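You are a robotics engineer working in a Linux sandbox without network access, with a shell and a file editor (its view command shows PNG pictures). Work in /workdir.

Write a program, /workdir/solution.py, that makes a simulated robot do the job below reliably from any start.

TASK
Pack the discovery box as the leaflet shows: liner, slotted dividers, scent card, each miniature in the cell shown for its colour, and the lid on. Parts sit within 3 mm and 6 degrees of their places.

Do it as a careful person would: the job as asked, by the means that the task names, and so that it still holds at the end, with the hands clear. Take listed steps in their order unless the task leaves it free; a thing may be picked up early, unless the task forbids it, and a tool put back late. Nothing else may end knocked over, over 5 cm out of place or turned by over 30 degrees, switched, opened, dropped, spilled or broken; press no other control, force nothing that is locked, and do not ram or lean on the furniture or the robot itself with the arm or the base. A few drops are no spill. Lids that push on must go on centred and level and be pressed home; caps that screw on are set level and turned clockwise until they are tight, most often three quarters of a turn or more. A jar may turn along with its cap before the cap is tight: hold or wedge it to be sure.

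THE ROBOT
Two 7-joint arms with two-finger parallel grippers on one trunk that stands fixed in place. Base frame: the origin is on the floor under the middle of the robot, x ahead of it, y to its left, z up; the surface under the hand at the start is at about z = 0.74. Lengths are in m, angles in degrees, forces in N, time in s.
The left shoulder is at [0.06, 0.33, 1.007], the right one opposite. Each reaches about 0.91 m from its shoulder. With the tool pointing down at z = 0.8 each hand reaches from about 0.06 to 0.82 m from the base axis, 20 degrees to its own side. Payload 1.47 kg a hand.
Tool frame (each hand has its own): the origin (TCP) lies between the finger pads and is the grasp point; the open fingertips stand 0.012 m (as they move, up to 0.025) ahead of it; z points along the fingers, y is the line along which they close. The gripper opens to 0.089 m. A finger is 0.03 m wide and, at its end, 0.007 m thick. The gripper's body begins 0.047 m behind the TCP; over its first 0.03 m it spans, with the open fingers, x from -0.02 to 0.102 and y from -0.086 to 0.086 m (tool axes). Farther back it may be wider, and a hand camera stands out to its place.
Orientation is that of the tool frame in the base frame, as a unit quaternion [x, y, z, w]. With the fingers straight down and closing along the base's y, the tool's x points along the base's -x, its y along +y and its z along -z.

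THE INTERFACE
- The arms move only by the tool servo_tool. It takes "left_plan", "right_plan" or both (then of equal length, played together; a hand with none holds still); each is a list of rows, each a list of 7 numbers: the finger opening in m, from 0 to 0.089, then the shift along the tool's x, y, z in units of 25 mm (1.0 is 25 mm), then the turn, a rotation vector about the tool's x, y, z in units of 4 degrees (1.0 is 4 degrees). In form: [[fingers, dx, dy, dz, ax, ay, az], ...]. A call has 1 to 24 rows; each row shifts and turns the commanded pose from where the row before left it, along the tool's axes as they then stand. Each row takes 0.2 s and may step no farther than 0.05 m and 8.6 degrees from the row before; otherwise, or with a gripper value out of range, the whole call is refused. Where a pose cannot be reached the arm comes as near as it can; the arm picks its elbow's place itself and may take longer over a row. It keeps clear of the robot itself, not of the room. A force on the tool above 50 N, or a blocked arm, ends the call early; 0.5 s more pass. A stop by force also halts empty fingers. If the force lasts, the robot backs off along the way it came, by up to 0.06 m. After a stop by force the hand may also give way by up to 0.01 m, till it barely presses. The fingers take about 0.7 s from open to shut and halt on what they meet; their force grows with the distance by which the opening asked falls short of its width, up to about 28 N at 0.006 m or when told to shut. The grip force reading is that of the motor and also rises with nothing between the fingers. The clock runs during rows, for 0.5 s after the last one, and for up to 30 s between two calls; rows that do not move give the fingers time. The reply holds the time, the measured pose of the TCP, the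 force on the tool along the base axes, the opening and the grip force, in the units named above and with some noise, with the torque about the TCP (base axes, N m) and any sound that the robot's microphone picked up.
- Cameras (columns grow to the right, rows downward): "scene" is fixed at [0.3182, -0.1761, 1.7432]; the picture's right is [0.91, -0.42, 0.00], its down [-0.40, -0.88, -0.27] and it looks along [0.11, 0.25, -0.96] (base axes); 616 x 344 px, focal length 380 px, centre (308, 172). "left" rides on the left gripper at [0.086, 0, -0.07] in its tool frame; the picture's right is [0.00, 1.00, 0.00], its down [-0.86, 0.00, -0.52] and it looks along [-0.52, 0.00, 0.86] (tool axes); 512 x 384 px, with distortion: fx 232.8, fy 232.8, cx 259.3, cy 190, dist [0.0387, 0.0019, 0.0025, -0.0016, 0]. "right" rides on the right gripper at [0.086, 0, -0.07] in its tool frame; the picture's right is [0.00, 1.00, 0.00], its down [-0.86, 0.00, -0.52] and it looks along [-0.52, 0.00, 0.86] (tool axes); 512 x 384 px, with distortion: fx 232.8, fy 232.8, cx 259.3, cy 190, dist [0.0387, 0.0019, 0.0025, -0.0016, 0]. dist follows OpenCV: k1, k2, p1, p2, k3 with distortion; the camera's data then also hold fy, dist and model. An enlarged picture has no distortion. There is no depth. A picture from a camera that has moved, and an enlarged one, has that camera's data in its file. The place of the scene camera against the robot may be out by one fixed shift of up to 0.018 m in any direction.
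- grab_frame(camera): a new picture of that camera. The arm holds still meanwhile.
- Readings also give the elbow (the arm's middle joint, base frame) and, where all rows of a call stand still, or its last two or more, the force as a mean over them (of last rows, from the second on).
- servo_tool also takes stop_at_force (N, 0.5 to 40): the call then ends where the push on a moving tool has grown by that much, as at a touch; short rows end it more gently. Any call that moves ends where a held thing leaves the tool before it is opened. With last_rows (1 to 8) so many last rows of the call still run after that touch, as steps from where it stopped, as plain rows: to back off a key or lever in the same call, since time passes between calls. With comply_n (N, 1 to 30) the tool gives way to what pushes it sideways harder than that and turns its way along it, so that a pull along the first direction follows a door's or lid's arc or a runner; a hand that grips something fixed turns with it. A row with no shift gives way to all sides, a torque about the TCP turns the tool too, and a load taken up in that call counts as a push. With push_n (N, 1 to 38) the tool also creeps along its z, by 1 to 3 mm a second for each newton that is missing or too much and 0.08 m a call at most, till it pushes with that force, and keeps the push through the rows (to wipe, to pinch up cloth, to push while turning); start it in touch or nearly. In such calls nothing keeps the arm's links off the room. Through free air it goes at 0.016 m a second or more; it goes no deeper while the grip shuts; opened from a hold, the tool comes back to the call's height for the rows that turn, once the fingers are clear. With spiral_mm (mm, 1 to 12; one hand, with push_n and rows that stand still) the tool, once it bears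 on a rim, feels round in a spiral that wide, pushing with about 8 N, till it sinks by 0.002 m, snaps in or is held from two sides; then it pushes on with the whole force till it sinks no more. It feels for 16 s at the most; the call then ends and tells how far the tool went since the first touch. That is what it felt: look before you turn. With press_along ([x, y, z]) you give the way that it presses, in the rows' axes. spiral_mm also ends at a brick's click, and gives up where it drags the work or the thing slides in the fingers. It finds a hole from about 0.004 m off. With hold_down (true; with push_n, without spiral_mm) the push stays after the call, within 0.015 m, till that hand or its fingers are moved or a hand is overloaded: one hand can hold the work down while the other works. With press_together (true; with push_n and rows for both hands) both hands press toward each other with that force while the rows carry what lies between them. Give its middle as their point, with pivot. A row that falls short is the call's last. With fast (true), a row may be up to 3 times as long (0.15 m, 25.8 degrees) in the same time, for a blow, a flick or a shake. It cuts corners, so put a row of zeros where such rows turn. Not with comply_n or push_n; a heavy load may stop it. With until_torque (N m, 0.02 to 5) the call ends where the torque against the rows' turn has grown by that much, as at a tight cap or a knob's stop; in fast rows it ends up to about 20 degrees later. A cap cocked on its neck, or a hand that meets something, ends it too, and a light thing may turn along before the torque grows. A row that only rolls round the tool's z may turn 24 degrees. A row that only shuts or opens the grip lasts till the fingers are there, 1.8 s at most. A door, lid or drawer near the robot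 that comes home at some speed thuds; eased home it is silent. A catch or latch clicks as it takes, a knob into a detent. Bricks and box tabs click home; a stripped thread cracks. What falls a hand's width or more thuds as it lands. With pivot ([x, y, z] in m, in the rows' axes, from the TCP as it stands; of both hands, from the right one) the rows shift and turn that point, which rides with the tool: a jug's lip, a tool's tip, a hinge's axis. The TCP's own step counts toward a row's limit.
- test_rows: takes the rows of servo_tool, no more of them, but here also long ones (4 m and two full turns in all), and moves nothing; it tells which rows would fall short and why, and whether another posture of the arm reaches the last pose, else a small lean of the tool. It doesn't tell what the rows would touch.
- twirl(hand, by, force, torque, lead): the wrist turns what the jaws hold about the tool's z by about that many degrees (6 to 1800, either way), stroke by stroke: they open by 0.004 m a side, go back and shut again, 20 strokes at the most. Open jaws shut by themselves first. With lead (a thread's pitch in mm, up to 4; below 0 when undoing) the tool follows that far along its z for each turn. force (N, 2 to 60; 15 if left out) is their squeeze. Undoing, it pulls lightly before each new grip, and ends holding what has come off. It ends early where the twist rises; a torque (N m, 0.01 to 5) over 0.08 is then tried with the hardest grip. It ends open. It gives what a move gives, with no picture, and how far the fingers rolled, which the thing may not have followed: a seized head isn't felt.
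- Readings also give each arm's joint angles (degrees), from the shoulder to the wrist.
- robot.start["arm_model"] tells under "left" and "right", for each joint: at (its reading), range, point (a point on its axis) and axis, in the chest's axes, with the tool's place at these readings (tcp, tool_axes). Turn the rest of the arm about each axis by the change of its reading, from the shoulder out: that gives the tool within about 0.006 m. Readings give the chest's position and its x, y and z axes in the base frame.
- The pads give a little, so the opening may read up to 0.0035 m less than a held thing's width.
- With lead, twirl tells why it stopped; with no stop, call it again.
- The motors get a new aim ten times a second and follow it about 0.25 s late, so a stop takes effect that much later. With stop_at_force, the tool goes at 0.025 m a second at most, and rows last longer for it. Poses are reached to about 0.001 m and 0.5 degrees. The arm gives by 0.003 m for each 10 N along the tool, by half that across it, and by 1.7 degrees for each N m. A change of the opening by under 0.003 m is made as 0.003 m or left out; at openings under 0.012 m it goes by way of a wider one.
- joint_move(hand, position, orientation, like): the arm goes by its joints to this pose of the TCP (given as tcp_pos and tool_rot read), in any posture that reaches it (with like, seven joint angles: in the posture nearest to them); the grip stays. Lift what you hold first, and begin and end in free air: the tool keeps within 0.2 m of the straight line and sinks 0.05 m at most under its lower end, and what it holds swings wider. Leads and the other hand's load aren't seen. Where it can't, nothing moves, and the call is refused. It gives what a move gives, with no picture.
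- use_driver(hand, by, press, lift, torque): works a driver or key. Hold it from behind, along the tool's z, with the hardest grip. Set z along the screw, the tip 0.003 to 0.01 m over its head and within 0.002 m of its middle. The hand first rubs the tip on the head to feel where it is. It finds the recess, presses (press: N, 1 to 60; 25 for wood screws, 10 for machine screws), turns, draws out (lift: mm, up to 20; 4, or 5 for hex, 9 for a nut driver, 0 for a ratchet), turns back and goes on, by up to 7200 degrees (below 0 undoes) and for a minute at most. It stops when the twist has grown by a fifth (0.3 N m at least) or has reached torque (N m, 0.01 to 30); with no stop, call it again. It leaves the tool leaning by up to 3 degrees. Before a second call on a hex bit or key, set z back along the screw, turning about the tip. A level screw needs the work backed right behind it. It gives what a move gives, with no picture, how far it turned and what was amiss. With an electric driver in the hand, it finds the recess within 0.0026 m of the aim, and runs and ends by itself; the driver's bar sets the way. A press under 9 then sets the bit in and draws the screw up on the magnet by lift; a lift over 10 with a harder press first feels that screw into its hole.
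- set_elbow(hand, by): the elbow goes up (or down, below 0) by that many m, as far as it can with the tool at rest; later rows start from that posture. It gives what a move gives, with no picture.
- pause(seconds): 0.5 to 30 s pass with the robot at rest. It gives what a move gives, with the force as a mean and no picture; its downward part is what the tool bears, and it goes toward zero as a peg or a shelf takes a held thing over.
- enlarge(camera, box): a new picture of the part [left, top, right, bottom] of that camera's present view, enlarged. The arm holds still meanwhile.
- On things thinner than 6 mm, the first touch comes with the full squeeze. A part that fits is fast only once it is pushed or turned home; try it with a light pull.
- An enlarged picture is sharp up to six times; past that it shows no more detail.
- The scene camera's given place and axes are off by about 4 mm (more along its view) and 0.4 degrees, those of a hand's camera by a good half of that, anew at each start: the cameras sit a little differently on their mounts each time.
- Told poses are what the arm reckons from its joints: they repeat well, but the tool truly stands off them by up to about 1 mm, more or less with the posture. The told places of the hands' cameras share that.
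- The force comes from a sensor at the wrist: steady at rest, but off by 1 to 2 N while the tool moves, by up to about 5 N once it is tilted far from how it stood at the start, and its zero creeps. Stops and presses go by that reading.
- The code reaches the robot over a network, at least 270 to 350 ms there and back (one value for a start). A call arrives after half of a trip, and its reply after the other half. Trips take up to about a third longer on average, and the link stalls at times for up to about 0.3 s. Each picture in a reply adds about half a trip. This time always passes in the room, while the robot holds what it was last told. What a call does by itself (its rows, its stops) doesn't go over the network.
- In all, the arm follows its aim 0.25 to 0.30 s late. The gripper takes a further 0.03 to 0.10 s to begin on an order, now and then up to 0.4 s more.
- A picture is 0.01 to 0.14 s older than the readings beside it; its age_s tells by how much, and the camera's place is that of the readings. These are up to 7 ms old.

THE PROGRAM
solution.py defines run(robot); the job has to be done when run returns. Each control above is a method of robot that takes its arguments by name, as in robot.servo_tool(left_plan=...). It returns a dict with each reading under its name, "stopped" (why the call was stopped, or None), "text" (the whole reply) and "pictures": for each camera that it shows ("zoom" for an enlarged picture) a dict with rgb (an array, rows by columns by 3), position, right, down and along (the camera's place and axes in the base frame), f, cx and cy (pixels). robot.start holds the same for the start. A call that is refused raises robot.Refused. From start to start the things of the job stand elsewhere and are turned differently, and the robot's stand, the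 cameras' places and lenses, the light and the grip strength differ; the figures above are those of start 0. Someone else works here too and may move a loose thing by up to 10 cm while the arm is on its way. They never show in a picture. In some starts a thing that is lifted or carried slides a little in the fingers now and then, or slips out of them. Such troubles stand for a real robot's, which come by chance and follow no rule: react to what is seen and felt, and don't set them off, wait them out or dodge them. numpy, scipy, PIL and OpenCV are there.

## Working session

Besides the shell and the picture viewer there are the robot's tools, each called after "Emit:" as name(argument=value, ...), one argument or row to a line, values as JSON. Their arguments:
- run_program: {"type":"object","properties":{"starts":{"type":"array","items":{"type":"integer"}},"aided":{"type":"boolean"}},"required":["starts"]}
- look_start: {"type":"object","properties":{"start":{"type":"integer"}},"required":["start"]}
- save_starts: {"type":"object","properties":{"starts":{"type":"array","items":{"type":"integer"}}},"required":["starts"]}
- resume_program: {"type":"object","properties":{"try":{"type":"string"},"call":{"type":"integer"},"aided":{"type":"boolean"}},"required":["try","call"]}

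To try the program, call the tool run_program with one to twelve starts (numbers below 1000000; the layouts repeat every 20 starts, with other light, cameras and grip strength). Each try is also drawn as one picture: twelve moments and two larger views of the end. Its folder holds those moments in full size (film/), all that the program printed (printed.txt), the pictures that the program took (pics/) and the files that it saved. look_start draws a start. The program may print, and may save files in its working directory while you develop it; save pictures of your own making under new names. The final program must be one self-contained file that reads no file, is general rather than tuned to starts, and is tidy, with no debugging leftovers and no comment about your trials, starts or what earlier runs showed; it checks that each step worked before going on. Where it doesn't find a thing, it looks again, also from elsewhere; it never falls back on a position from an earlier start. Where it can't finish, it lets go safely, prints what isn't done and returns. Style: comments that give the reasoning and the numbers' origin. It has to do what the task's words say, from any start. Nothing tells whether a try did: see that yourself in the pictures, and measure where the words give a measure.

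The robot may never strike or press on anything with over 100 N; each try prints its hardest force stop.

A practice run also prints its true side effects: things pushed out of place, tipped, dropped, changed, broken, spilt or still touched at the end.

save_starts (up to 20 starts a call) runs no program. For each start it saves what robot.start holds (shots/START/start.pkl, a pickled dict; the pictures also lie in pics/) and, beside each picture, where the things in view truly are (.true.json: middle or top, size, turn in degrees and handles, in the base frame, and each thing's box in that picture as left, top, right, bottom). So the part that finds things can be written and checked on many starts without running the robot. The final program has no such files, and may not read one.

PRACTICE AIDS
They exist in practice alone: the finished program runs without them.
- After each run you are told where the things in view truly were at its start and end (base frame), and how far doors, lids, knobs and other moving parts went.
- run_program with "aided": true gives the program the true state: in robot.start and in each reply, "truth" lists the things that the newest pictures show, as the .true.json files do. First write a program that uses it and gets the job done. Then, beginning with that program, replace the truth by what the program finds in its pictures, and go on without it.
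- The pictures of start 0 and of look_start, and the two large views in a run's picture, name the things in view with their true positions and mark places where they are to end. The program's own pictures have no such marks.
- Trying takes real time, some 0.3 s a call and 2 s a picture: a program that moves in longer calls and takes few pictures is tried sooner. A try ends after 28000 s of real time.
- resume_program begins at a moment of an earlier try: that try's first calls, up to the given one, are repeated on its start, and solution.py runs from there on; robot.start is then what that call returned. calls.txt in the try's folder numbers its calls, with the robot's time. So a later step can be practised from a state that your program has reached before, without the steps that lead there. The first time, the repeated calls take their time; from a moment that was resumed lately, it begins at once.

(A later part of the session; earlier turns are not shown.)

View /workdir/v/a.png

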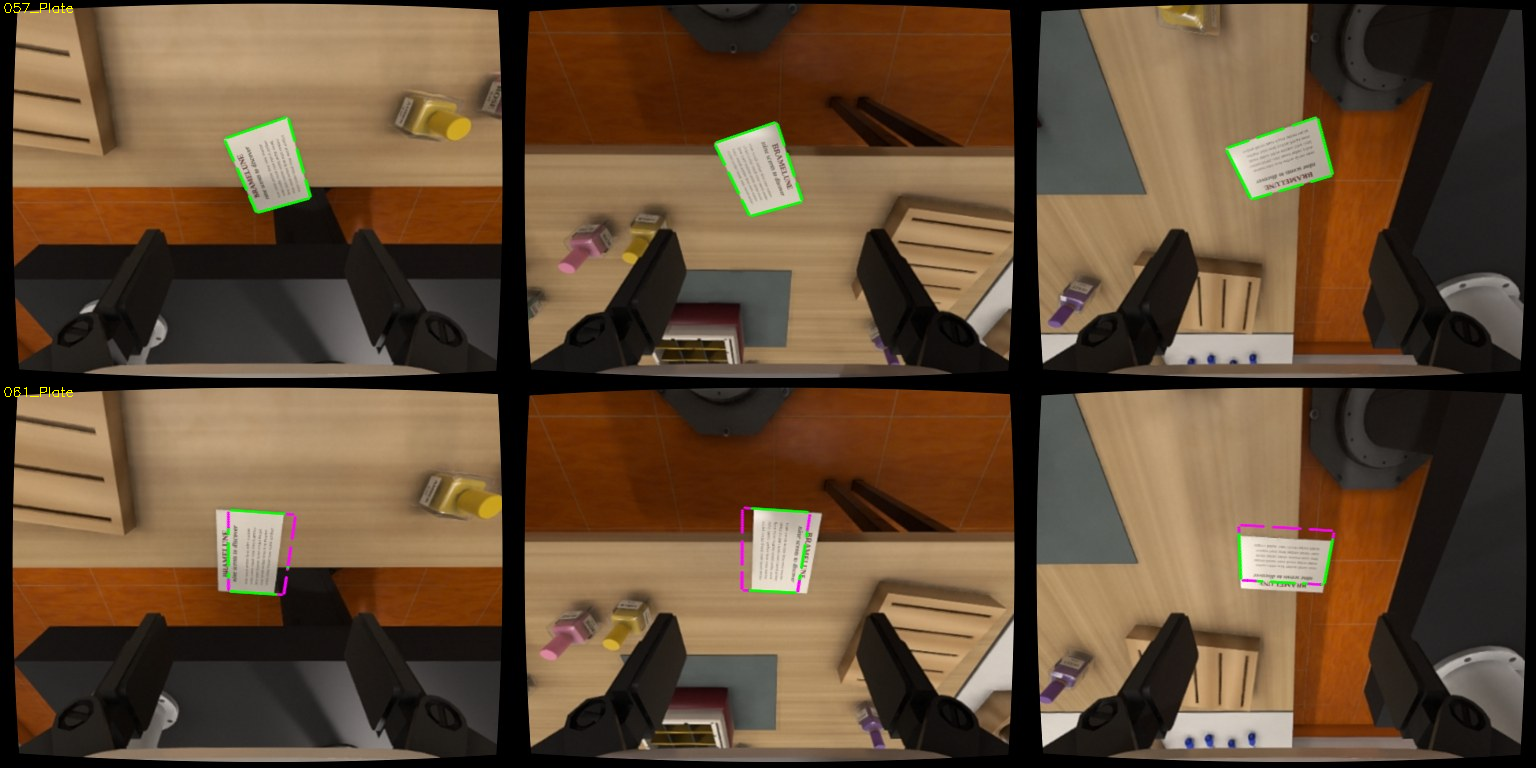

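```bash
cd /workdir && cat src/c_vision.py
```

```text
# ---------------------------------------------------------------- pictures and outline fitting

# Mixes of R, G, B, of which the best counts. "maroon" and "yellow" are near zero on wood, so
# shadows barely show in them. "black" is for dark grey against wood, white or maroon.
CHANNEL_MIX = {"light": [(0, 0.3, 0.7)], "maroon": [(1, -1.3, 0)], "yellow": [(0.5, 0.5, -1.6)],
               "black": [(-0.8, -0.2, 0), (-1, 1, 0)]}
CHANNELS = [*CHANNEL_MIX, "any"]

# Hue, half its range, and the ranges of saturation and of brightness (wood is 1), as measured
# in pictures balanced on the table's wood. The first nine are the miniatures' colours.
COLOURS = {
    "red": (2, 10, 0.42, 2, 0.62, 9), "orange": (24, 8, 0.52, 2, 0.7, 9),
    "yellow": (45, 8, 0.52, 2, 0.7, 9), "green": (112, 28, 0.24, 2, 0.4, 9),
    "teal": (180, 22, 0.26, 2, 0.45, 9), "blue": (228, 18, 0.3, 2, 0.45, 9),
    "purple": (272, 24, 0.24, 2, 0.4, 9), "pink": (337, 16, 0.2, 0.5, 0.78, 9),
    "white": (0, 360, -1, 0.17, 0.8, 9),
    "maroon": (352, 18, 0.17, 2, 0.2, 0.95), "gold": (40, 10, 0.52, 2, 0.3, 9),
    "black": (0, 360, -1, 2, -1, 0.42), "charcoal": (0, 360, -1, 0.35, -1, 0.44),
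    "wood": (35, 10, 0.22, 0.5, 0.55, 9),     "mat": (0, 360, -1, 0.15, 0.35, 0.75)}
SCENTS = list(COLOURS)[:9]
WOOD = np.array([1, 0.85, 0.64])  # its colour where paper comes out neutral


def wood_in(rgb):
    """The colour that the table's wood has in a wide picture, or None if it shows too little."""
    hue, saturation, value = cv2.split(cv2.cvtColor(rgb.astype(np.float32) / 255, cv2.COLOR_RGB2HSV))
    wooden = (abs(hue - 40) < 13) & (abs(saturation - 0.4) < 0.15) & (value > 0.3)
    return np.median(rgb[wooden], 0) if wooden.mean() > 0.05 else None


class View:
    """A picture without distortion, with the pose of its camera and the solids that are known
    to stand in the way."""

    def __init__(self, picture, mount_error=np.eye(4), solids=(), wood=180 * WOOD):
        self.rgb = picture["rgb"]
        self.focal = np.array([picture["f"], picture.get("fy", picture["f"])], float)
        self.centre = np.array([picture["cx"], picture["cy"]], float)
        if picture.get("dist") is not None:
            K = np.array([[self.focal[0], 0, self.centre[0]], [0, self.focal[1], self.centre[1]],
                          [0, 0, 1]])
            self.rgb = cv2.undistort(self.rgb, K, np.array(picture["dist"], float))
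        axes = np.column_stack([picture[k] for k in ("right", "down", "along")])
        self.told = pose(1000 * np.array(picture["position"]),
                         np.degrees(Rotation.from_matrix(axes).as_rotvec()))
        self.pose = self.told @ mount_error
        self.solids, self.wood = list(solids), wood
        self.smooth = cv2.GaussianBlur(self.rgb.astype(np.float32), (0, 0), 0.6)
        self.image = self.smooth * (180 / max(float(np.percentile(self.smooth.max(2), 85)), 20))

    @property
    def eye(self):
        return self.pose[:3, 3]

    def project(self, points):
        c = apply(inverse(self.pose), points)
        return c[..., :2] / np.maximum(c[..., 2:], 1) * self.focal + self.centre

    def inside(self, pixels, margin=0):
        size = np.array(self.rgb.shape[1::-1])
        return np.all((pixels >= margin) & (pixels <= size - 1 - margin), axis=-1)

    def sample(self, image, points):
        """The image's values at an array (rows x columns x 3) of points."""
        return cv2.remap(image, self.project(points).astype(np.float32), None, cv2.INTER_LINEAR)

    @cached_property
    def open(self):
        """1 where the picture shows the room rather than the hand or what it holds."""
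        return cv2.erode(self.unhidden(self.solids), np.ones((5, 5)))

    def unhidden(self, solids):
        """1 where the picture shows none of the solids."""
        height, width = self.rgb.shape[:2]
        pixels = np.dstack(np.meshgrid(np.arange(1, width, 3), np.arange(1, height, 3)))
        rays = np.dstack([(pixels - self.centre) / self.focal, np.ones(pixels.shape[:2])])
        free = ~hidden(apply(self.pose, 600 * rays.reshape(-1, 3)), self.eye, solids)
        free = cv2.resize(free.reshape(rays.shape[:2]).astype(np.float32), (width, height))
        return cv2.erode(free * self.rgb.any(2), np.ones((3, 3)))

    @cached_property
    def hsv(self):
        return cv2.cvtColor((self.smooth * WOOD / self.wood).astype(np.float32), cv2.COLOR_RGB2HSV)


def likeness(hsv, colour, shaded=False):
    """From 0 to 1, how well pixels have a colour; the borders of its ranges are soft. The ranges
    are for faces that look up; `shaded` lets in flanks too, except where they would be just grey."""
    middle, reach, palest, deepest, darkest, lightest = COLOURS[colour]
    darkest *= 1 if not shaded else 0.75 if colour == "white" else 0.4
    hue, saturation, value = np.moveaxis(hsv, -1, 0)
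    margins = [(reach - abs(wrap(hue - middle))) / 4, (saturation - palest) / 0.08,
               (deepest - saturation) / 0.08, (value - darkest) / 0.1, (lightest - value) / 0.1]
    return np.clip(np.minimum.reduce(margins) + 0.5, 0, 1).astype(np.float32)


class TableMap:
    """Views laid over each other on a level grid, to spot things by their colour patterns."""
    cell = 2.0

    def __init__(self, views, low, high):
        self.views, self.layers = views, {}
        x, y = np.meshgrid(*(np.arange(a, b, self.cell) for a, b in zip(low, high)))
        self.points = np.dstack([x, y, np.full(x.shape, TABLE)])

    def layer(self, colour, height):
        """In what share of the views the points at this height have the colour."""
        if (colour, height) not in self.layers:
            points, total, seen = self.points + height * Z, 0, 0
            for view in self.views:
                # Glare pales what is seen from straight above, and flat views smear it.
                slope = np.linalg.norm((points - view.eye)[..., :2], axis=2) / (view.eye[2] - TABLE)
                weight = np.interp(slope, (0.1, 0.3, 1, 1.5), (0.3, 1, 1, 0))
                weight *= view.sample(view.open, points)
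                total += weight * view.sample(likeness(view.hsv, colour), points)
                seen += weight
            self.layers[colour, height] = (total / np.maximum(seen, 0.2)).astype(np.float32)
        return self.layers[colour, height]

    def slab(self, colour, allowed, width, top):
        """The rectangle round all stretches of a colour that have this width, as (shape, pose)."""
        wide = ndimage.binary_opening((self.layer(colour, 0) > 0.7) & allowed,
                                      np.ones(2 * [int(width / self.cell)]))
        middle, size, yaw = cv2.minAreaRect(self.points[wide][:, :2].astype(np.float32))
        return Slab(size), upright(*middle, TABLE + top, yaw)

    def spot(self, shape, allowed, turns):
        """The pose where the shape's pattern fits best, and its score: about 1 for a clear find."""
        reach = np.ceil((np.abs(shape.extent[:, 0]).max() * 1.2 + 35) / self.cell)
        x, y = np.meshgrid(*2 * [np.arange(-reach, reach + 1) * self.cell])
        best = (None, -np.inf)
        for yaw in turns:
            cos, sin = np.cos(np.radians(yaw)), np.sin(np.radians(yaw))
            kernels = {}
            for weight, colour, height, region in shape.pattern:
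                mask = region(cos * x + sin * y, cos * y - sin * x)
                kernels[colour, height] = kernels.get((colour, height), 0) + weight * mask / mask.sum()
            score = sum(cv2.filter2D(self.layer(*key), -1, kernel) for key, kernel in kernels.items())
            score[~allowed] = -np.inf
            cell = np.unravel_index(score.argmax(), score.shape)
            if score[cell] > best[1]:
                best = (upright(*self.points[cell], yaw), score[cell])
        return best


class Edges:
    """The visible edge samples of a shape at pose T in one view, and the contrast that the
    picture shows across each of them, up to `reach` mm to either side."""

    def __init__(self, view, shape, T, reach):
        table = np.array(shape.outline(apply(inverse(T), view.eye))).reshape(-1, 12)
        points = apply(T, table[:, :3])
        along, inward = table[:, 3:6] @ T[:3, :3].T, table[:, 6:9] @ T[:3, :3].T
        across = unit(np.cross(along, points - view.eye))
        across *= np.where(np.sum(across * inward, 1) < 0, -1, 1)[:, None]
        points -= across * table[:, 11:]
        solids = view.solids + [(T, solid) for solid in shape.solids]
        keep = view.inside(view.project(points), 4) & ~hidden(points, view.eye, solids)
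        self.points, self.across, table = points[keep], across[keep], table[keep]
        self.view, self.count = view, int(keep.sum())
        if not self.count:
            return
        self.pixel = np.median(apply(inverse(view.pose), self.points)[:, 2]) / view.focal[0]
        self.step = self.pixel / 2
        half = int(reach / self.step) + 4
        self.offsets = np.arange(-half + 1, half) * self.step
        line = self.points[:, None] + np.outer(np.arange(-half, half + 1), self.step)[None] \
            * self.across[:, None]
        profile = sum(view.sample(view.image, line + k * self.pixel * along[keep][:, None])
                      for k in (-1.5, 0, 1.5)) / 3
        slope = profile[:, 2:] - profile[:, :-2]
        self.contrast = np.linalg.norm(slope, axis=2) / 1.7
        for index, mixes in enumerate(CHANNEL_MIX.values()):
            rows = table[:, 9] == index
            self.contrast[rows] = (slope[rows] @ np.transpose(mixes)).max(2) * table[rows, 10:11]

    def rates(self, pivot):
        """How far each sample moves across its edge per mm and degree of motion about `pivot`."""
        turn = np.radians(np.cross(self.points - pivot[:3, 3], self.across))
        return np.hstack([self.across @ pivot[:3, :3], turn @ pivot[:3, :3]])

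    def votes(self, blur):
        """Contrast squashed to 0..1, so that no strong stray edge outvotes several true ones."""
        strength = np.maximum(self.contrast, 0)
        votes = ndimage.maximum_filter1d(strength / (strength + 8), 1 + 2 * int(blur / self.step), 1)
        return ndimage.gaussian_filter1d(votes, max(0.5 * blur / self.step, 0.5), 1)

    def nearest(self, reach):
        """Offset to each sample's best edge, and whether it stands out from the grain."""
        c = self.contrast
        peak = np.zeros(c.shape, bool)
        peak[:, 1:-1] = (c[:, 1:-1] >= c[:, 2:]) & (c[:, 1:-1] > c[:, :-2]) & (c[:, 1:-1] > 2.5)
        merit = peak * np.sqrt(np.abs(c)) * np.exp(-(self.offsets / reach) ** 2)
        j = np.clip(merit.argmax(1), 1, c.shape[1] - 2)
        rows = np.arange(self.count)
        left, top, right = c[rows, j - 1], c[rows, j], c[rows, j + 1]
        fine = np.clip(0.5 * (left - right) / np.minimum(left - 2 * top + right, -1e-6), -1, 1)
        return self.offsets[j] + fine * self.step, peak[rows, j]


class Fit:
    """A fitted pose; `matched` is the share of the outline that lies on edges in the pictures."""

    def __init__(self, T, matched=0.0, count=0):
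        self.pose, self.matched, self.count = T, matched, count
        self.merit = matched * count / (count + 20)  # a few samples match too easily


def moved_about(pivot, motion):
    return pivot @ pose(motion[:3], motion[3:]) @ inverse(pivot)


def search_grid(views, shape, T, pivot, spread):
    """The best start for a fit, from a grid over the three least certain freedoms."""
    seen = [e for e in (Edges(view, shape, T, 0) for view in views) if e.count]
    if not seen:
        return T
    lever = np.percentile(np.abs(np.vstack([e.rates(pivot) for e in seen])), 85, axis=0)
    span = 2.5 * spread * lever
    blur = max(span.max() / 10, 0.4)
    axes = [np.zeros(1)] * 6
    for k in np.argsort(-span)[:3]:
        axes[k] = np.linspace(-2.5, 2.5, 1 + 2 * int(np.ceil(1.5 * span[k] / blur))) * spread[k]
    grid = np.array(list(itertools.product(*axes)))
    score = np.zeros(len(grid))
    for edges in (Edges(e.view, shape, T, 2.5 * span.max() + 1) for e in seen):
        votes = edges.votes(blur)
        for rates, row in zip(edges.rates(pivot), votes):
            score += np.interp(grid @ rates, edges.offsets, row, left=0, right=0)
    score *= 1 - 0.01 * np.sum((grid / spread) ** 2, 1)
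    return moved_about(pivot, grid[score.argmax()]) @ T


def refine(views, shape, T, guess, spread, pivot):
    """Pull the outline from T onto the nearest edges, with ever shorter reach."""
    for reach in (2.0, 1.4, 1.0, 0.7, 0.5, 0.5):
        rates, offsets, scales, count = [], [], [], 0
        for view in views:
            scale = max(reach, 2 * np.linalg.norm(T[:3, 3] - view.eye) / view.focal[0])
            edges = Edges(view, shape, T, 1.5 * scale)
            count += edges.count
            if edges.count:
                offset, found = edges.nearest(scale)
                rates.append(edges.rates(pivot)[found])
                offsets.append(offset[found])
                scales.append(np.full(found.sum(), scale))
        if count < 8:
            return Fit(guess)
        J, offset, scale = np.vstack(rates), np.concatenate(offsets), np.concatenate(scales)
        so_far = inverse(pivot) @ T @ inverse(guess) @ pivot
        state, motion = np.r_[so_far[:3, 3], turn_of(so_far)], np.zeros(6)
        for _ in range(4):
            # Neighbouring samples err together, so each counts as good to 0.7 only.
            weight = 1 / (0.7 * (1 + (2 * (offset - J @ motion) / scale) ** 2)) ** 2
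            motion = np.linalg.solve(J.T @ (J * weight[:, None]) + np.diag(spread ** -2.0),
                                     J.T @ (weight * offset) - state / spread ** 2)
        T = moved_about(pivot, motion) @ T
    return Fit(T, np.sum(np.abs(offset - J @ motion) < 0.6 * scale) / count, count / len(views))


def fit(views, shape, guess, spread, pivot=None, thorough=True):
    """Fit a shape's outline to the views. `spread` is how far (one sigma, in shift and turn about
    `pivot`) the true pose may be from the guess."""
    spread = np.array(spread, float)
    pivot = guess if pivot is None else pivot
    best = refine(views, shape, search_grid(views, shape, guess, pivot, spread), guess, spread, pivot)
    # A rim has two edges, and a side may have caught on the wrong one: shake it loose.
    for shake in np.vstack([np.diag(spread), -np.diag(spread)]) * 2:
        if thorough and best.matched < 0.95:
            other = refine(views, shape, moved_about(pivot, shake) @ best.pose, guess, spread, pivot)
            best = other if other.merit > best.merit + 0.02 else best
    return best


def fit_turned(views, shape, guesses, spread, pivot=None):
    """The best fit from several guesses."""
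    rough = max((fit(views, shape, guess, spread, pivot, thorough=False) for guess in guesses),
                key=lambda result: result.merit)
    return fit(views, shape, rough.pose, spread, pivot)


def fit_mount(views, shape, guess):
    """The offset of the camera that took the views of a thing on the table or the mat, and the
    thing's place; None if they disagree. Each view alone puts the thing off by that offset,
    turned as the camera was."""
    alone = [fit([view], shape, guess, (3, 3, 3, 1, 1, 1.5)) for view in views]
    good = [(view, result.pose) for view, result in zip(views, alone) if result.matched > 0.8]
    if len(good) < 4:
        return None
    # Least squares for the place and the offset; each equation is divided by its sigma.
    rows = [np.hstack([np.eye(3), -view.pose[:3, :3]]) for view, _ in good]
    rows = np.vstack(rows + [np.eye(6)[3:] / 3.5, np.eye(6)[2:3] / 0.7])
    values = np.concatenate([T[:3, 3] for _, T in good] + [np.zeros(3), [(TABLE + 1) / 0.7]])
    solution = np.linalg.lstsq(rows, values, rcond=None)[0]
    if np.abs(rows @ solution - values)[:-4].max() > 2:
        return None
    return pose(solution[3:]), upright(*solution[:3], yaw_of(good[0][1]))


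def colours_drawn(view, plan):
    """The cells' colours in the leaflet's drawing round the pose `plan`; None if they are unclear.
    The drawing has the card at the top, and the box is its only wide, closed dark frame."""
    x, z = np.meshgrid(*2 * [np.arange(-58, 58, 0.25)])
    sheet = view.sample(view.smooth, apply(plan, np.dstack([x, 0 * x, z])))
    paper = np.percentile(sheet, 65, (0, 1))
    box = ndimage.minimum_filter(ndimage.binary_fill_holes(sheet[..., 1] < 0.55 * paper[1]), 81)
    if not box.any():
        return None
    low, high = np.argwhere(box).min(0) - 40, np.argwhere(box).max(0) + 40
    dots = (low + high + (np.array(CELLS) - (0, Liner.offset))[:, ::-1] / Box.half[::-1] * (high - low)) / 2
    rgb = np.array([sheet[i - 5:i + 6, j - 5:j + 6].mean((0, 1)) for i, j in dots.astype(int)])
    hsv = cv2.cvtColor((1.2 * rgb[None] / paper).astype(np.float32), cv2.COLOR_RGB2HSV)[0]
    match = np.array([likeness(hsv, colour) for colour in SCENTS]).T
    cells, colours = optimize.linear_sum_assignment(-match)
    return [SCENTS[k] for k in colours] if np.sort(match[cells, colours])[1] > 0.5 else None


def colour_blobs(views, colour, points):
    """For a solid grid of points 3 apart, how well the views agree on a small blob of a colour."""
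    shares, seen = [], 0
    flat = points.reshape(len(points), -1, 3)
    for view in views:
        open_ = view.sample(view.open, flat)
        shares.append(open_ * view.sample(likeness(view.hsv, colour), flat) + 0.3 * (1 - open_))
        seen += open_
    hull = (np.prod(shares, 0) ** (2 / len(views)) * (seen > 1.5)).reshape(points.shape[:3])
    return ndimage.gaussian_filter(hull, 2.5) - 1.5 * ndimage.gaussian_filter(hull, 8)


def cap_shows(views, colour, T):
    """From 0 to 1, how well the two best views show a colour where the cap of a miniature at T
    would be; glare or the card may spoil a third."""
    points = apply(T, [list(itertools.product((-3, 3), (-3, 3), (48, 54)))])
    shares = [view.sample(likeness(view.hsv, colour, True), points).mean() for view in views]
    return sum(sorted(shares)[-2:]) / 2


class Patch:
    """The colours that a view shows round a point, at 2 mm a pixel."""
    grid = np.dstack(np.meshgrid(*2 * [np.arange(-40, 41)]))

    def __init__(self, view, point, colour):
        self.toward = unit(view.eye - point)
        right = unit(np.cross(self.toward, view.pose[:3, 1]))
        self.axes = np.column_stack([right, np.cross(self.toward, right)]) / 2
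        points = point + self.grid @ (4 * self.axes.T)
        self.open = view.sample(view.open, points)
        self.layers = [self.open * view.sample(likeness(view.hsv, c, True), points)
                       for c in (colour, "white")]

    def scores(self, shape, R, shifts):
        """How well the shape, turned by R and with its middle so shifted, explains the patch."""
        masks = np.zeros((3, 49, 49), np.float32)  # its colour, white, and all of it
        toward = self.toward @ R
        faces = sorted(shape.faces, key=lambda face: face[2].mean(0) @ toward)
        for layer, normal, corners in faces:
            # Glass that is seen at a flat angle mirrors the table instead of showing the core.
            weight = 1 if normal is None else np.clip((normal @ toward - 0.3) / 0.4, 0, 1)
            pixels = 16 * (24 + (corners - shape.middle * Z) @ R.T @ self.axes)
            hull = cv2.convexHull(pixels.astype(np.int32))
            for k, mask in enumerate(masks):
                if weight or k == 2:
                    cv2.fillConvexPoly(mask, hull, float(k == 2 or weight * (k == layer)), shift=4)
        halo = cv2.dilate(masks[2], np.ones((7, 7))) - masks[2]
        score = (cv2.filter2D(self.layers[0], -1, masks[0] - 0.5 * halo)
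                 + cv2.filter2D(self.layers[1], -1, 1.5 * masks[1])
                 - cv2.filter2D(self.open, -1, 0.35 * (masks[0] + 1.5 * masks[1])))
        return ndimage.map_coordinates(score, (40 + shifts @ self.axes).T[::-1], order=1)


def fit_fallen(views, shape, point):
    """Fit a miniature in any attitude within 30 of a point. Its colours, tried in all attitudes
    about 15 degrees apart, give the likeliest poses; its edges decide between them."""
    patches = [Patch(view, point, shape.colour) for view in views]
    shifts = np.array(list(itertools.product(np.arange(-30, 31, 3.0), repeat=3)))
    shifts = shifts[shifts[:, 2] + point[2] > TABLE + shape.half - 3]
    found = []
    for tilt, roll in itertools.product((0, 20, 40, 60, 75, 90, 105, 125, 150, 180), (0, 30, 60)):
        for heading in np.linspace(0, 360, int(24 * np.sin(np.radians(tilt))) + 1, endpoint=False):
            T = upright(yaw=heading) @ pose(turn=(0, tilt, 0)) @ upright(yaw=roll)
            score = sum(patch.scores(shape, T[:3, :3], shifts) for patch in patches)
            level = tilt == 0 or (tilt, roll) == (90, 0)
            found.append((-score.max() * (1.1 if level else 1),
                          pose(point + shifts[score.argmax()]) @ T @ upright(z=-shape.middle)))
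    # From above, its colours hardly tell how a standing one is turned.
    standing = [found[0][1] @ upright(yaw=turn) for turn in shape.guesses]
    fits = [fit_turned(views, shape, standing, (2, 2, 2, 1.5, 1.5, 5), found[0][1] @ upright(z=45))]
    fits += [fit(views, shape, T, (1.5, 1.5, 1.5, 5, 5, 8), T @ upright(z=25), thorough=rank < 3)
             for rank, (_, T) in enumerate(sorted(found, key=lambda option: option[0])[:8])]
    best = max(fits[1:], key=lambda result: result.merit)
    best = fit(views, shape, best.pose, (1, 1, 1, 3, 3, 4), best.pose @ upright(z=25))
    return best if best.merit > fits[0].merit + 0.05 else fits[0]



class ColourSpace:
    """A solid grid that tells how well the views agree on a colour at each point: up to 0.4 for
    it and down to -0.6 against it. A view has no say where the `things` hide the point, and none
    in favour where the colour may be theirs or lie beyond what is `on_table`."""

    def __init__(self, views, middle, radius, cell, things, on_table):
        self.views, self.cell, self.things, self.layers = views, cell, things, {}
        self.low = np.r_[middle[:2] - radius, TABLE - 2.5 * cell]
        axes = map(np.arange, self.low, (*middle[:2] + radius, TABLE + 110), 3 * [cell])
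        self.points = np.stack(np.meshgrid(*axes, indexing="ij"), -1)
        self.solids = [solid for thing in things for solid in thing.solids()]
        flat = self.points.reshape(-1, 3)
        self.clear = [~hidden(flat, view.eye, self.solids) for view in views]
        self.plain = [on_table(view.eye + (flat - view.eye) * (TABLE - view.eye[2])
                               / (flat[:, 2:] - view.eye[2])) for view in views]
        self.free = (flat[:, 2] > TABLE - cell) & on_table(flat)
        for T, (low, high) in self.solids:
            local = apply(inverse(T), flat)
            self.free &= np.maximum(low - local, local - high).max(1) > -1.5

    def layer(self, colour):
        if colour not in self.layers:
            alike = [(thing.pose, solid + [[-1], [1]]) for thing in self.things
                     if colour in thing.shape.colours for solid in thing.shape.bulk]
            rows, total = self.points.reshape(len(self.points), -1, 3), 0
            for view, clear, plain in zip(self.views, self.clear, self.plain):
                shown, telling, like = (view.sample(image, rows).ravel() for image in (
                    view.open, view.unhidden(alike), likeness(view.hsv, colour, colour != "white")))
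                total += clear * shown * np.minimum(like - 0.6, 0.4 * plain * telling)
            self.layers[colour] = np.where(self.free, total / len(self.views), -0.6)
        return self.layers[colour]

    def agreement(self, colour, points):
        """The mean over the last axis of an array of points."""
        cells = np.moveaxis(((points - self.low) / self.cell + 0.5).astype(int), -1, 0)
        return self.layer(colour)[np.ravel_multi_index(cells, self.points.shape[:3], "clip")].mean(-1)

    def search(self, shape, apart):
        """The likeliest poses of a shape that lie `apart`, the best first. Random attitudes are
        hung on points of its first colour; the best then climb by ever smaller random steps."""
        def rate(R, places):
            score = sum(weight * self.agreement(colour, (marks - middle) @ R.transpose(0, 2, 1) + places[:, None])
                        for weight, colour, marks in shape.marks)
            return np.where(R[:, 2, 2] < shape.least_upright, -1, score)
        chance, middle = np.random.default_rng(0), shape.extent.mean(0)
        _, colour, marks = shape.marks[0]
        odds = np.maximum(self.layer(colour), 1e-3) ** 2
        R = Rotation.from_quat(chance.normal(size=(60000, 4))).as_matrix()
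        places = (chance.choice(self.points.reshape(-1, 3), len(R), p=odds / odds.sum())
                  - np.einsum("nij,nj->ni", R, chance.choice(marks, len(R)) - middle))
        best = np.argsort(-rate(R, places))[:200]
        for step in np.geomspace(10, 1, 25):
            steps = chance.normal(0, step, (200 * 40, 6)) * (chance.random((200 * 40, 6)) < 0.5)
            steps[::40] = 0
            R = np.repeat(R[best], 40, 0) @ Rotation.from_rotvec(np.radians(steps[:, 3:])).as_matrix()
            places = np.repeat(places[best], 40, 0) + steps[:, :3]
            scores = rate(R, places)
            best = scores.reshape(200, 40).argmax(1) + 40 * np.arange(200)
        chosen = []
        for k in best[np.argsort(-scores[best])]:
            if all(np.linalg.norm(places[k] - places[j]) > apart for j in chosen):
                chosen.append(k)
        return [pose(places[k], turn_of(R[k])) @ pose(-middle) for k in chosen]


def fit_loose(space, shape, seeds):
    """Fit a shape in any attitude, from where its colours put it and from the seeds: places where
    it may well stand although little of its colour would show. Other things have such edges too,
    so the colour counts toward the merit."""
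    views, middle, (_, colour, marks) = space.views, pose(shape.extent.mean(0)), shape.marks[0]
    starts = [*seeds, *space.search(shape, 5)[:8]]
    twins = [thing for thing in space.things if thing.shape is shape]
    for view in views:
        view.solids = view.solids + space.solids

    def attempt(T, spread, thorough):
        result = fit(views, shape, T, spread, T @ middle, thorough)
        points = apply(result.pose, marks)
        expected = any(is_near(result.pose, seed, 10, 10) for seed in seeds)
        result.merit += 0.6 * max(space.agreement(colour, points), 0.2 if expected else -1)
        if any(np.median([twin.distance(point) for point in points]) < 3 for twin in twins):
            result.merit = 0
        return result
    best = max((attempt(T @ upright(yaw=turn), (3.5, 2, 2, 5, 2, 2), False)
                for T in starts for turn in shape.guesses), key=lambda result: result.merit)
    return max(best, attempt(best.pose, (1.5, 1, 1, 3, 1, 1), True), key=lambda result: result.merit)


def slots_show(views, shape, T):
    """How clearly the slots show in a divider at T: above zero if they are where they belong,
    below if they are in its other half."""
    total = 0
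    for view, half in itertools.product(views, (-1, 1)):
        heights = shape.height / 2 + half * shape.slotted * np.arange(3, 15.0)
        lines = apply(T, [[(x + dx, 0, z) for dx in np.arange(-4, 4.1, 1)]
                          for x in (-Liner.pitch / 2, Liner.pitch / 2) for z in heights])
        rgb = view.sample(view.image, lines)
        sides = (rgb[:, :1] + rgb[:, -1:]) / 2
        contrast = (np.linalg.norm(rgb[:, 3:6] - sides, axis=2).max(1)
                    - np.linalg.norm(rgb[:, 0] - sides[:, 0], axis=1))
        shown = view.inside(view.project(lines[:, 4]), 8) & ~hidden(lines[:, 4], view.eye, view.solids)
        facing = abs(unit(view.eye - T[:3, 3]) @ T[:3, 1])
        total += half * facing * np.mean(shown * np.clip(contrast / 10 - 1, -0.5, 1))
    return total


def heading_shows(views, T):
    """The same for the card, which has a maroon heading 5 to 11 under its top on both faces."""
    total = 0
    for view, half in itertools.product(views, (-1, 1)):
        bands = apply(T, [[(x, 0, CARD.height / 2 + offset + dz) for x in range(-24, 25) for dz in (-2, 0, 2)]
                          for offset in (21 * half, 0)])
        redness = view.sample(view.image, bands) @ (1, -1, 0)
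        shown = view.inside(view.project(bands[0]), 2) & ~hidden(bands[0], view.eye, view.solids)
        facing = abs(unit(view.eye - T[:3, 3]) @ T[:3, 1])
        total += half * facing * np.mean(shown * ((redness[0] - np.median(redness[1])) / 8 - 1))
    return total
```

```bash
cd /workdir && awk '/DROP/{f=1} f' runs/041_start813/log.txt | cut -c1-200 | grep -v "spot \|SOUND" | grep -B4 -A12 "^scoop" ; grep -l "^scoop" runs/0[34]*/log.txt; cat exp1.py | head -60; cat td.py; cat t5.py
```

```text
shove   c500
   feel l 829>774 short=0.0 err=[-0.1, -0.4, 0.3] dF=[0.2, 0.5, 0.1] dQ=[-0.03, 0.08, -0.0] gap=0.0 c503
   feel l 775>760 short=4.3 err=[-0.3, -0.2, 4.3] dF=[-0.2, 0.4, 0.4] dQ=[0.02, 0.05, 0.01] gap=0.0 c505
   fit061 Plate m=0.89 n=164 [261.2 93.8 741.6 yaw -86.1 tilt 90.0] d=[0.76, -0.36, 0.52, -0.1, 0.43, -0.32] 
scoop left   c513 j=[58, -31, -10, 163, -7, 48, -127] [245.0 123.1 866.5 yaw -0.2 tilt 0.1]
   feel l 836>776 short=0.0 err=[0.7, 0.1, 0.1] dF=[0.5, 0.4, 0.0] dQ=[-0.04, -0.08, 0.0] gap=27.6 c517
   feel l 776>757 short=0.0 err=[0.9, 0.4, 0.0] dF=[-0.5, -0.2, 0.1] dQ=[0.01, 0.06, -0.0] gap=27.6 c518
hand_over left c521 j=[-40, -38, 104, 135, 15, 74, 46] [229.9 109.4 817.6 yaw -179.4 tilt 41.8]
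   STOP c523 stopped in row 24 (left hand): the held thing left the tool; the commanded pose is now the measured one [0.3938, 0.0637, 0.927] [0.3303, -0.3996, 1.0595] 0.0 0.0889
>> Trouble: the scent card slipped out of the fingers.
locate_fallen scent card  c523
examine_fallen scent card   c523
   loose062 Plate m=0.89 n=163 [468.0 35.5 742.9 yaw 66.1 tilt 26.0] d=[0.0, 0.0, 0.0, -0.0, -0.0, -0.0] merit 0.94 mid [480.  30. 769.] slots 0.00
   loose063 Plate m=0.99 n=172 [467.6 36.8 743.8 yaw -114.7 tilt 26.2] d=[0.0, -0.0, 0.0, -0.0, -0.0, -0.0] merit 0.87 mid [479.  32. 770.] slots 0.00
   heading -0.21
   TRUE [([0.478, 0.031, 0.769], -114.0, 155)]
   plan left span 1 tool [515.1 70.4 802.9 yaw 65.3 tilt 51.0] effort 0.8 place None 0s
runs/041_start805/log.txt
runs/041_start813/log.txt
def scoop_poses(T,grip,SLANT=48,GAP=32):
    tool=T@grip
    edge=apply(tool,(0,0,finger_tip(1)-12)); axis=unit(np.cross(Z,tool[:3,2]))
    rise=SLANT+np.degrees(np.arcsin(tool[2,2]))
    under=pose(edge,rise*axis)@pose(-edge)@tool
    under=pose((GAP/2-3)*np.cross(under[:3,2],axis))@under
    across=2*((apply(T,CARD.extent.mean(0))-edge)@tool[:3,2])*tool[:3,2]
    return [under@pose((0,0,-25))]+[pose(across-apply(pose(turn=a*axis),across))@under for a in np.linspace(0,rise-5,8)]
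def run(robot):
    P,spy=_resumed(robot); a=P.left
    T=tool_down((385,87,807.5),169)
    a.move(raised(T,100),raised(T,30),opening=25); a.move(T); a.grip(0); U=upright(-60,-270,0)@T; U[:2,3]=(420,-20); a.move(raised(T,90),raised(U,90),raised(U,10)); a.feel_to(raised(U,-5),3,1); a.grip(25); a.move(raised(U,100),a.rest); a.untwist()
    C=_card(a)
    P.table=Thing('table',Shape(),upright(600,-170,740)); P.table.shape.extent=block((-350,350),(-486,486),(0,0)); P.leaflet.pose=upright(668,-76,740,-86)
    def push(C,yaw,d,e=0):
        half=(42.5,29)[yaw%180//90]; R=upright(yaw=yaw); C=C.copy(); C[2,3]=740
        def m(s):
            k=-(e+1e-6)/45**2
            return R@upright(np.sin(k*s)/k,(1-np.cos(k*s))/k,0,np.degrees(k*s))@inverse(R)
        tool=R@tool_down((-half-7.5,e,finger_tip(0)),90)
        k=min((0,180),key=lambda k:sum(P.strain(a,C@m(s)@tool@upright(yaw=k)) for s in (0,d)))
        tool=tool@upright(yaw=k); T=C@R@upright(-4)@inverse(R)@tool
        P.go(a,raised(T,12),0); a.settle(); f0=a.force
        s=a.feel_to(raised(T,-4),2,0.7); z=a.pose[2,3]-T[2,3]
        a.play([raised(a.aim,-0.7)]*2); f1=a.force-f0
        st=a.play([raised(C@m(s)@tool,z-0.7) for s in np.linspace(0,d,int(d/(3 if e else 5))+2)]); print('stroke',st,'touch %.1f'%z,f1.round(1),(a.force-f0).round(1),'want',fmt(C@m(d)))
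        a.robot.enlarge(camera='left',box=[130,150,390,345])
        a.move(raised(a.aim,70)); P.park(a)
        return _card(a)
    C=push(C,0,26)
    C=push(C,270,150)
    C=push(C,270,C[0,3]-261)
    T=C@pose(turn=(90,0,0))@pose((0,0,-29))
    opts=[]
    for arm in P.arms:
      for z,lean in ((12,180),(46,0)):
        for turn in (0,180):
            g=CARD.pinch((32,0,z),0,lean)@upright(yaw=turn); ps=scoop_poses(T,g)
            opts.append((P.strain(arm,ps[1]),arm,g,ps)); print(arm.side,lean,turn,opts[-1][0],fmt(ps[1]),ps[1][:3,2].round(2),ps[1][:3,0].round(2))
    _,a,g,ps=cheapest(opts)
    P.go(a,raised(ps[0],60),32); a.move(ps[0]); print(a.feel_to(ps[1],3,2),a.joints); a.robot.grab_frame(camera=a.side); _card(a)
    a.move(*ps[2:],speed=5); a.robot.grab_frame(camera=a.side);_card(a)
    a.grip(0); print(a.gap); a.robot.grab_frame(camera=a.side);_card(a)
    a.move(raised(a.aim,60)); a.robot.grab_frame(camera=a.side);_card(a); print(apply(a.pose@inverse(g),(0,0,29)))
from t5 import *
import multiprocessing as mp, sys
def one(l):
    P=packer(l); chart=TableMap(P.overview(),*WORKPLACE); rng=np.random.default_rng(l)
    mat=Thing("mat", *chart.slab("mat", P.on_table(chart.points) & (P.box.inset(chart.points) < 0), 18, 2))
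    P.rack.pose=upright(*P.rack.pose[:2,3],740,yaw_of(P.rack.pose))
    fixed,mov=[P.rack,mat,P.box,P.leaflet],[P.lid,*P.miniatures.values()]
    rel=Relief(P.table,fixed+mov); out=[]; ims=[]
    P.card.ride_on(None)
    for kind in ('rack','behind','side','mat'):
        for _ in range(3000):
            if kind=='rack': p=apply(P.rack.pose,(rng.uniform(-50,50),rng.uniform(-20,65),0))
            elif kind=='behind': p=apply(P.rack.pose,(rng.uniform(-60,60),rng.uniform(100,170),0))
            elif kind=='side': p=apply(P.rack.pose,(rng.uniform(90,150),rng.uniform(0,140),0))
            else: p=mat.pose[:3,3]+(*rng.uniform(-90,90,2),0)
            lv=float(rel.at(p[None])[0]); F=upright(p[0],p[1],740+lv+0.5,rng.uniform(0,360))
            if lv<23 and (lv>20)==(kind=='rack') and rel.at(apply(F,Stroke.rim)).max()<lv+2.5: break
        else: out.append('-'); continue
        P.card.pose=F@pose(turn=(90,0,0))@pose((0,0,-29)); t=time.time()
        if any(P.scoops(P.card.pose,[P.table,*fixed,*mov],2)): r=[]; s='now'
        else:
            r=P.route(fixed+mov,5); s=''
            if not r: r=P.route(fixed,9); s='m'
            s+=str(len(r)) if r else 'XX'
        out.append(f'{kind}:{s}({time.time()-t:.0f}s)')
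        im=cv2.cvtColor((np.clip(rel.heights,0,60)**0.5*30).astype(np.uint8),cv2.COLOR_GRAY2BGR)
        def draw(T,c): cv2.polylines(im,[((apply(T,[(-42.5,-29,0),(42.5,-29,0),(42.5,29,0),(-42.5,29,0)])[:,:2]-WORKPLACE[0])/2).astype(np.int32)],True,c,1)
        c=(P.table.corners()[[0,2,6,4],:2]-WORKPLACE[0])/2; cv2.polylines(im,[c.astype(np.int32)],True,(255,100,0),1)
        for st,ps in r or []: draw(ps[-1],(0,255,0))
        draw(F,(0,0,255)); im=im.transpose(1,0,2)[::-1,::-1][80:,20:460].copy(); cv2.putText(im,f'{l} {s}',(5,20),0,.7,(0,255,255),2); ims.append(im)
    return f'{l} '+' '.join(out),ims
r=[]
for x in mp.Pool(2).imap(one,range(20)): r.append(x); print(x[0],flush=True)
grid([x[1][1] for x in r],5,'v/a.png',0.8); grid([x[1][-1] for x in r],5,'v/b.png',0.8)
from dev import *
class Rb:
    def __init__(s,l): s.start=pickle.load(open(f'shots/{l}/start.pkl','rb'))
def packer(l):
    P=Packer(Rb(l)); vs=[]
    for i,f in enumerate(sorted(f for f in glob.glob(f'sv/{l}/*.png') if '/000_' not in f)):
        p=load_pic(f)
        if i!=3: vs.append(View(p,solids=hand_solids(p),wood=wood_in(p['rgb'])))
    P.overview=lambda shift=0: vs
    P.missing=P.survey()
    return P
def one(l):
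    t0=time.time(); P=packer(l); t1=time.time(); tr={t['name']:t for t in truth_of(l)[::-1]}; bad=P.missing
    for t,n in [(P.box,'discovery box'),(P.liner,'grooved liner')]+[(m,m.name) for m in P.miniatures.values()]:
        c=1000*np.array(tr[n]['centre'])
        if t.local is None or np.linalg.norm(t.pose[:2,3]-c[:2])>9: bad.append(t.name)
        t.pose=upright(c[0],c[1],740,tr[n]['yaw'])
    seats = [upright(yaw=yaw) @ upright(0, -Liner.offset, Box.floor) for yaw in (0, 180)]
    seats.sort(key=lambda seat: min(P.strain(P.left, P.box.pose @ seat @ upright(0, 56) @ grip) for grip in CARD.grips(0)))
    def pl(t,s):
        try:
            a,g,p=P.plan(t,s); return f'{a.side[0]}{180-tilt_of(t.pose@g):.0f}:{P.effort(a,t,t.pose,g):.1f}'+('' if p is None else f'>({p[0,3]:.0f},{p[1,3]:.0f},{tilt_of(p):.0f})')
        except Trouble: return 'XX'
    out=[pl(P.liner,seats[0])]; P.liner.pose=P.box.pose@seats[0]; P.base=P.liner; h=16.5
    for t,seat in zip(P.plates,(upright(0,h),upright(0,-h),upright(h,0,0,90),upright(-h,0,0,90),upright(0,55.85))): out.append(pl(t,seat)); t.carrier=P.liner; t.local=seat
    out.append('|')
    for c,cell in zip(SCENTS,CELLS): out.append(pl(P.miniatures[c],upright(*cell)))
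    out+=['|',pl(P.lid,upright(0,2.9,26.3)),'| lying']
    t2=time.time(); rng=np.random.default_rng(l)
    for c in SCENTS[:2]:
        m=P.miniatures[c]; m.pose=upright(*m.pose[:3,3],rng.uniform(0,360))@m.shape.lying; out.append(pl(m,upright()))
    return ' '.join([str(l),str(bad),*out,f'{t1-t0:.0f}s {t2-t1:.0f}s {time.time()-t2:.0f}s'])
if __name__=='__main__':
    import multiprocessing as mp
    for r in mp.Pool(os.cpu_count()).imap(one,range(20)): print(r,flush=True)
```

```bash
cd /workdir && for n in 802 806 809; do echo == $n; awk '/DROP/{f=1} f' runs/041_start$n/log.txt | cut -c1-210 | grep -v "spot \|SOUND" | head -24; done
```

```text
== 802
DROP scent card at [622.5 23.1 903.4 yaw 133.3 tilt 0.1] k=14/18
>> Trouble: the scent card slipped out of the fingers.
locate_fallen scent card  c173
examine_fallen scent card   c173
   loose031 Plate m=1.00 n=148 [586.5 4.8 743.5 yaw -46.6 tilt 55.2] d=[0.0, 0.0, 0.0, 0.0, -0.0, 0.0] merit 1.08 mid [604.  21. 760.] slots 0.00
   heading -1.53
   TRUE [([0.604, 0.022, 0.759], -47.0, 124)]
   plan left span 1 tool [601.3 75.2 784.5 yaw 133.4 tilt 57.6] effort 24.7 place None 0s
pick left scent card  c180 j=[53, 46, -40, 72, 30, 72, 42] [635.4 29.9 893.3 yaw -150.1 tilt 0.1]
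   feel l 820>785 short=43.4 err=[25.6, 23.4, 26.2] dF=[0.0, -1.1, 0.8] dQ=[-0.09, -0.04, -0.0] gap=8.7 c183
>> Trouble: the fingers met something above the scent card.
locate_fallen scent card  c184
examine_fallen scent card   c184
   loose032 Plate m=0.99 n=143 [585.0 3.8 743.5 yaw 133.3 tilt 57.1] d=[0.0, 0.0, 0.0, -0.0, 0.0, 0.0] merit 1.06 mid [603.  21. 759.] slots 0.00
   heading -1.83
   TRUE [([0.603, 0.021, 0.758], -47.0, 123)]
   plan left span 1 tool [600.7 75.1 782.6 yaw 133.3 tilt 59.3] effort 31.1 place None 0s
pick left scent card  c191 j=[24, 35, 6, 82, -4, 63, 90] [611.8 33.9 884.8 yaw -120.0 tilt 0.1]
   feel l 818>783 short=50.3 err=[30.5, 28.2, 28.4] dF=[-0.5, -1.1, 1.3] dQ=[-0.06, -0.05, -0.03] gap=9.6 c194
>> Trouble: the fingers met something above the scent card.
locate_fallen scent card  c195
examine_fallen scent card   c195
   loose033 Plate m=0.98 n=144 [585.2 3.8 743.1 yaw -46.3 tilt 56.7] d=[-0.0, -0.0, -0.0, 0.0, 0.0, -0.0] merit 1.03 mid [603.  21. 759.] slots 0.00
   heading -1.83
== 806
DROP scent card at [541.4 92.2 925.1 yaw 91.1 tilt 0.3] k=10/17
>> Trouble: the scent card slipped out of the fingers.
locate_fallen scent card  c182
examine_fallen scent card   c182
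   loose033 Plate m=0.64 n=101 [548.3 84.4 744.4 yaw -89.8 tilt 2.0] d=[-0.0, 0.0, 0.0, 0.0, 0.0, -0.0] merit 0.65 mid [548.  83. 773.] slots 0.00
   heading -0.50
   TRUE [([0.533, 0.19, 0.784], -88.0, 24)]
examine_fallen scent card   c195
   joint_move [-14.5, -39.4, 0.0, 135.6, 0.0, 84.0, -14.6] [0.3297, 0.4, 1.0599] c197
   loose034 Plate m=0.42 n=176 [865.6 -62.6 747.9 yaw 0.2 tilt 19.2] d=[-0.0, 0.0, -0.0, -0.0, 0.0, 0.0] merit 0.54 mid [875. -61. 775.] slots 0.00
   heading -0.06
   TRUE [([0.533, 0.19, 0.784], -88.0, 24)]
examine_fallen scent card   c203
   joint_move [-14.4, -39.3, -0.1, 135.5, 0.0, 84.0, -14.3] [0.3302, 0.3999, 1.0605] c205
   loose035 Plate m=0.95 n=51 [611.3 149.4 728.0 yaw -179.9 tilt 9.4] d=[-0.0, 0.0, 0.0, -0.0, -0.0, -0.0] merit 0.61 mid [610. 145. 757.] slots 0.00
   loose036 Plate m=0.76 n=57 [543.2 93.6 744.8 yaw 90.5 tilt 2.0] d=[0.0, 0.0, 0.0, 0.0, 0.0, -0.0] merit 0.68 mid [544.  93. 774.] slots 0.00
   heading 0.18
   TRUE [([0.533, 0.19, 0.784], -88.0, 24)]
examine_fallen scent card   c219
   loose037 Plate m=0.36 n=172 [863.7 365.6 739.8 yaw 3.3 tilt 3.3] d=[0.0, 0.0, 0.0, 0.0, 0.0, 0.0] merit 0.31 mid [864. 367. 769.] slots 0.00
   heading -0.10
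   TRUE [([0.533, 0.19, 0.784], -88.0, 24)]
overview c227
   joint_move [-14.4, -39.4, 0.0, 135.6, -0.2, 83.9, -14.3] [0.3299, 0.4004, 1.0603] c231
== 809
DROP scent card at [517.1 224.3 925.0 yaw 94.9 tilt 0.7] k=3/20
>> Trouble: the scent card slipped out of the fingers.
locate_fallen scent card  c194
examine_fallen scent card   c194
   loose035 Plate m=0.87 n=97 [506.4 233.4 746.2 yaw -89.5 tilt 0.4] d=[0.0, 0.0, 0.0, 0.0, -0.0, -0.0] merit 0.84 mid [506. 233. 775.] slots 0.00
   heading -0.59
   TRUE [([0.506, 0.232, 0.773], -89.0, 0)]
   plan left span 1 tool [506.3 192.5 818.2 yaw 90.5 tilt 20.0] effort 0.1 place None 0s
pick left scent card  c201 j=[118, -33, -98, 119, -38, 62, 69] [530.0 231.7 894.7 yaw -150.1 tilt 0.2]
   feel l 840>818 short=0.0 err=[-0.1, 0.2, -0.1] dF=[-0.3, 0.2, 0.0] dQ=[0.05, 0.04, -0.01] gap=9.9 c204
   feel l 818>838 short=0.0 err=[-0.5, -0.0, 0.8] dF=[0.1, 0.2, 0.0] dQ=[0.03, 0.05, 0.01] gap=1.3 c206
hand_over left c206 j=[139, -51, -99, 115, -65, 85, -24] [505.8 192.5 839.0 yaw 90.5 tilt 20.0]
   feel r 965>957 short=0.0 err=[-0.6, -0.1, -0.8] dF=[0.2, -0.2, -0.1] dQ=[0.01, 0.02, -0.0] gap=15.7 c211
line_up right  c214 j=[110, -63, -90, 142, 42, 23, -121] [450.2 -41.0 956.5 yaw -89.9 tilt 80.1]
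>> Trouble: the seat of the scent card is out of this hand's reach.
line_up right  c214 j=[110, -63, -90, 142, 42, 23, -121] [450.2 -41.0 956.5 yaw -89.9 tilt 80.1]
>> Trouble: the seat of the scent card is out of this hand's reach.
line_up right  c214 j=[110, -63, -90, 142, 42, 23, -121] [450.2 -41.0 956.5 yaw -89.9 tilt 80.1]
>> Trouble: the seat of the scent card is out of this hand's reach.
line_up right  c214 j=[110, -63, -90, 142, 42, 23, -121] [450.2 -41.0 956.5 yaw -89.9 tilt 80.1]
>> Trouble: the seat of the scent card is out of this hand's reach.
line_up right  c214 j=[110, -63, -90, 142, 42, 23, -121] [450.2 -41.0 956.5 yaw -89.9 tilt 80.1]
>> Trouble: the seat of the scent card is out of this hand's reach.
line_up right  c214 j=[110, -63, -90, 142, 42, 23, -121] [450.2 -41.0 956.5 yaw -89.9 tilt 80.1]
```

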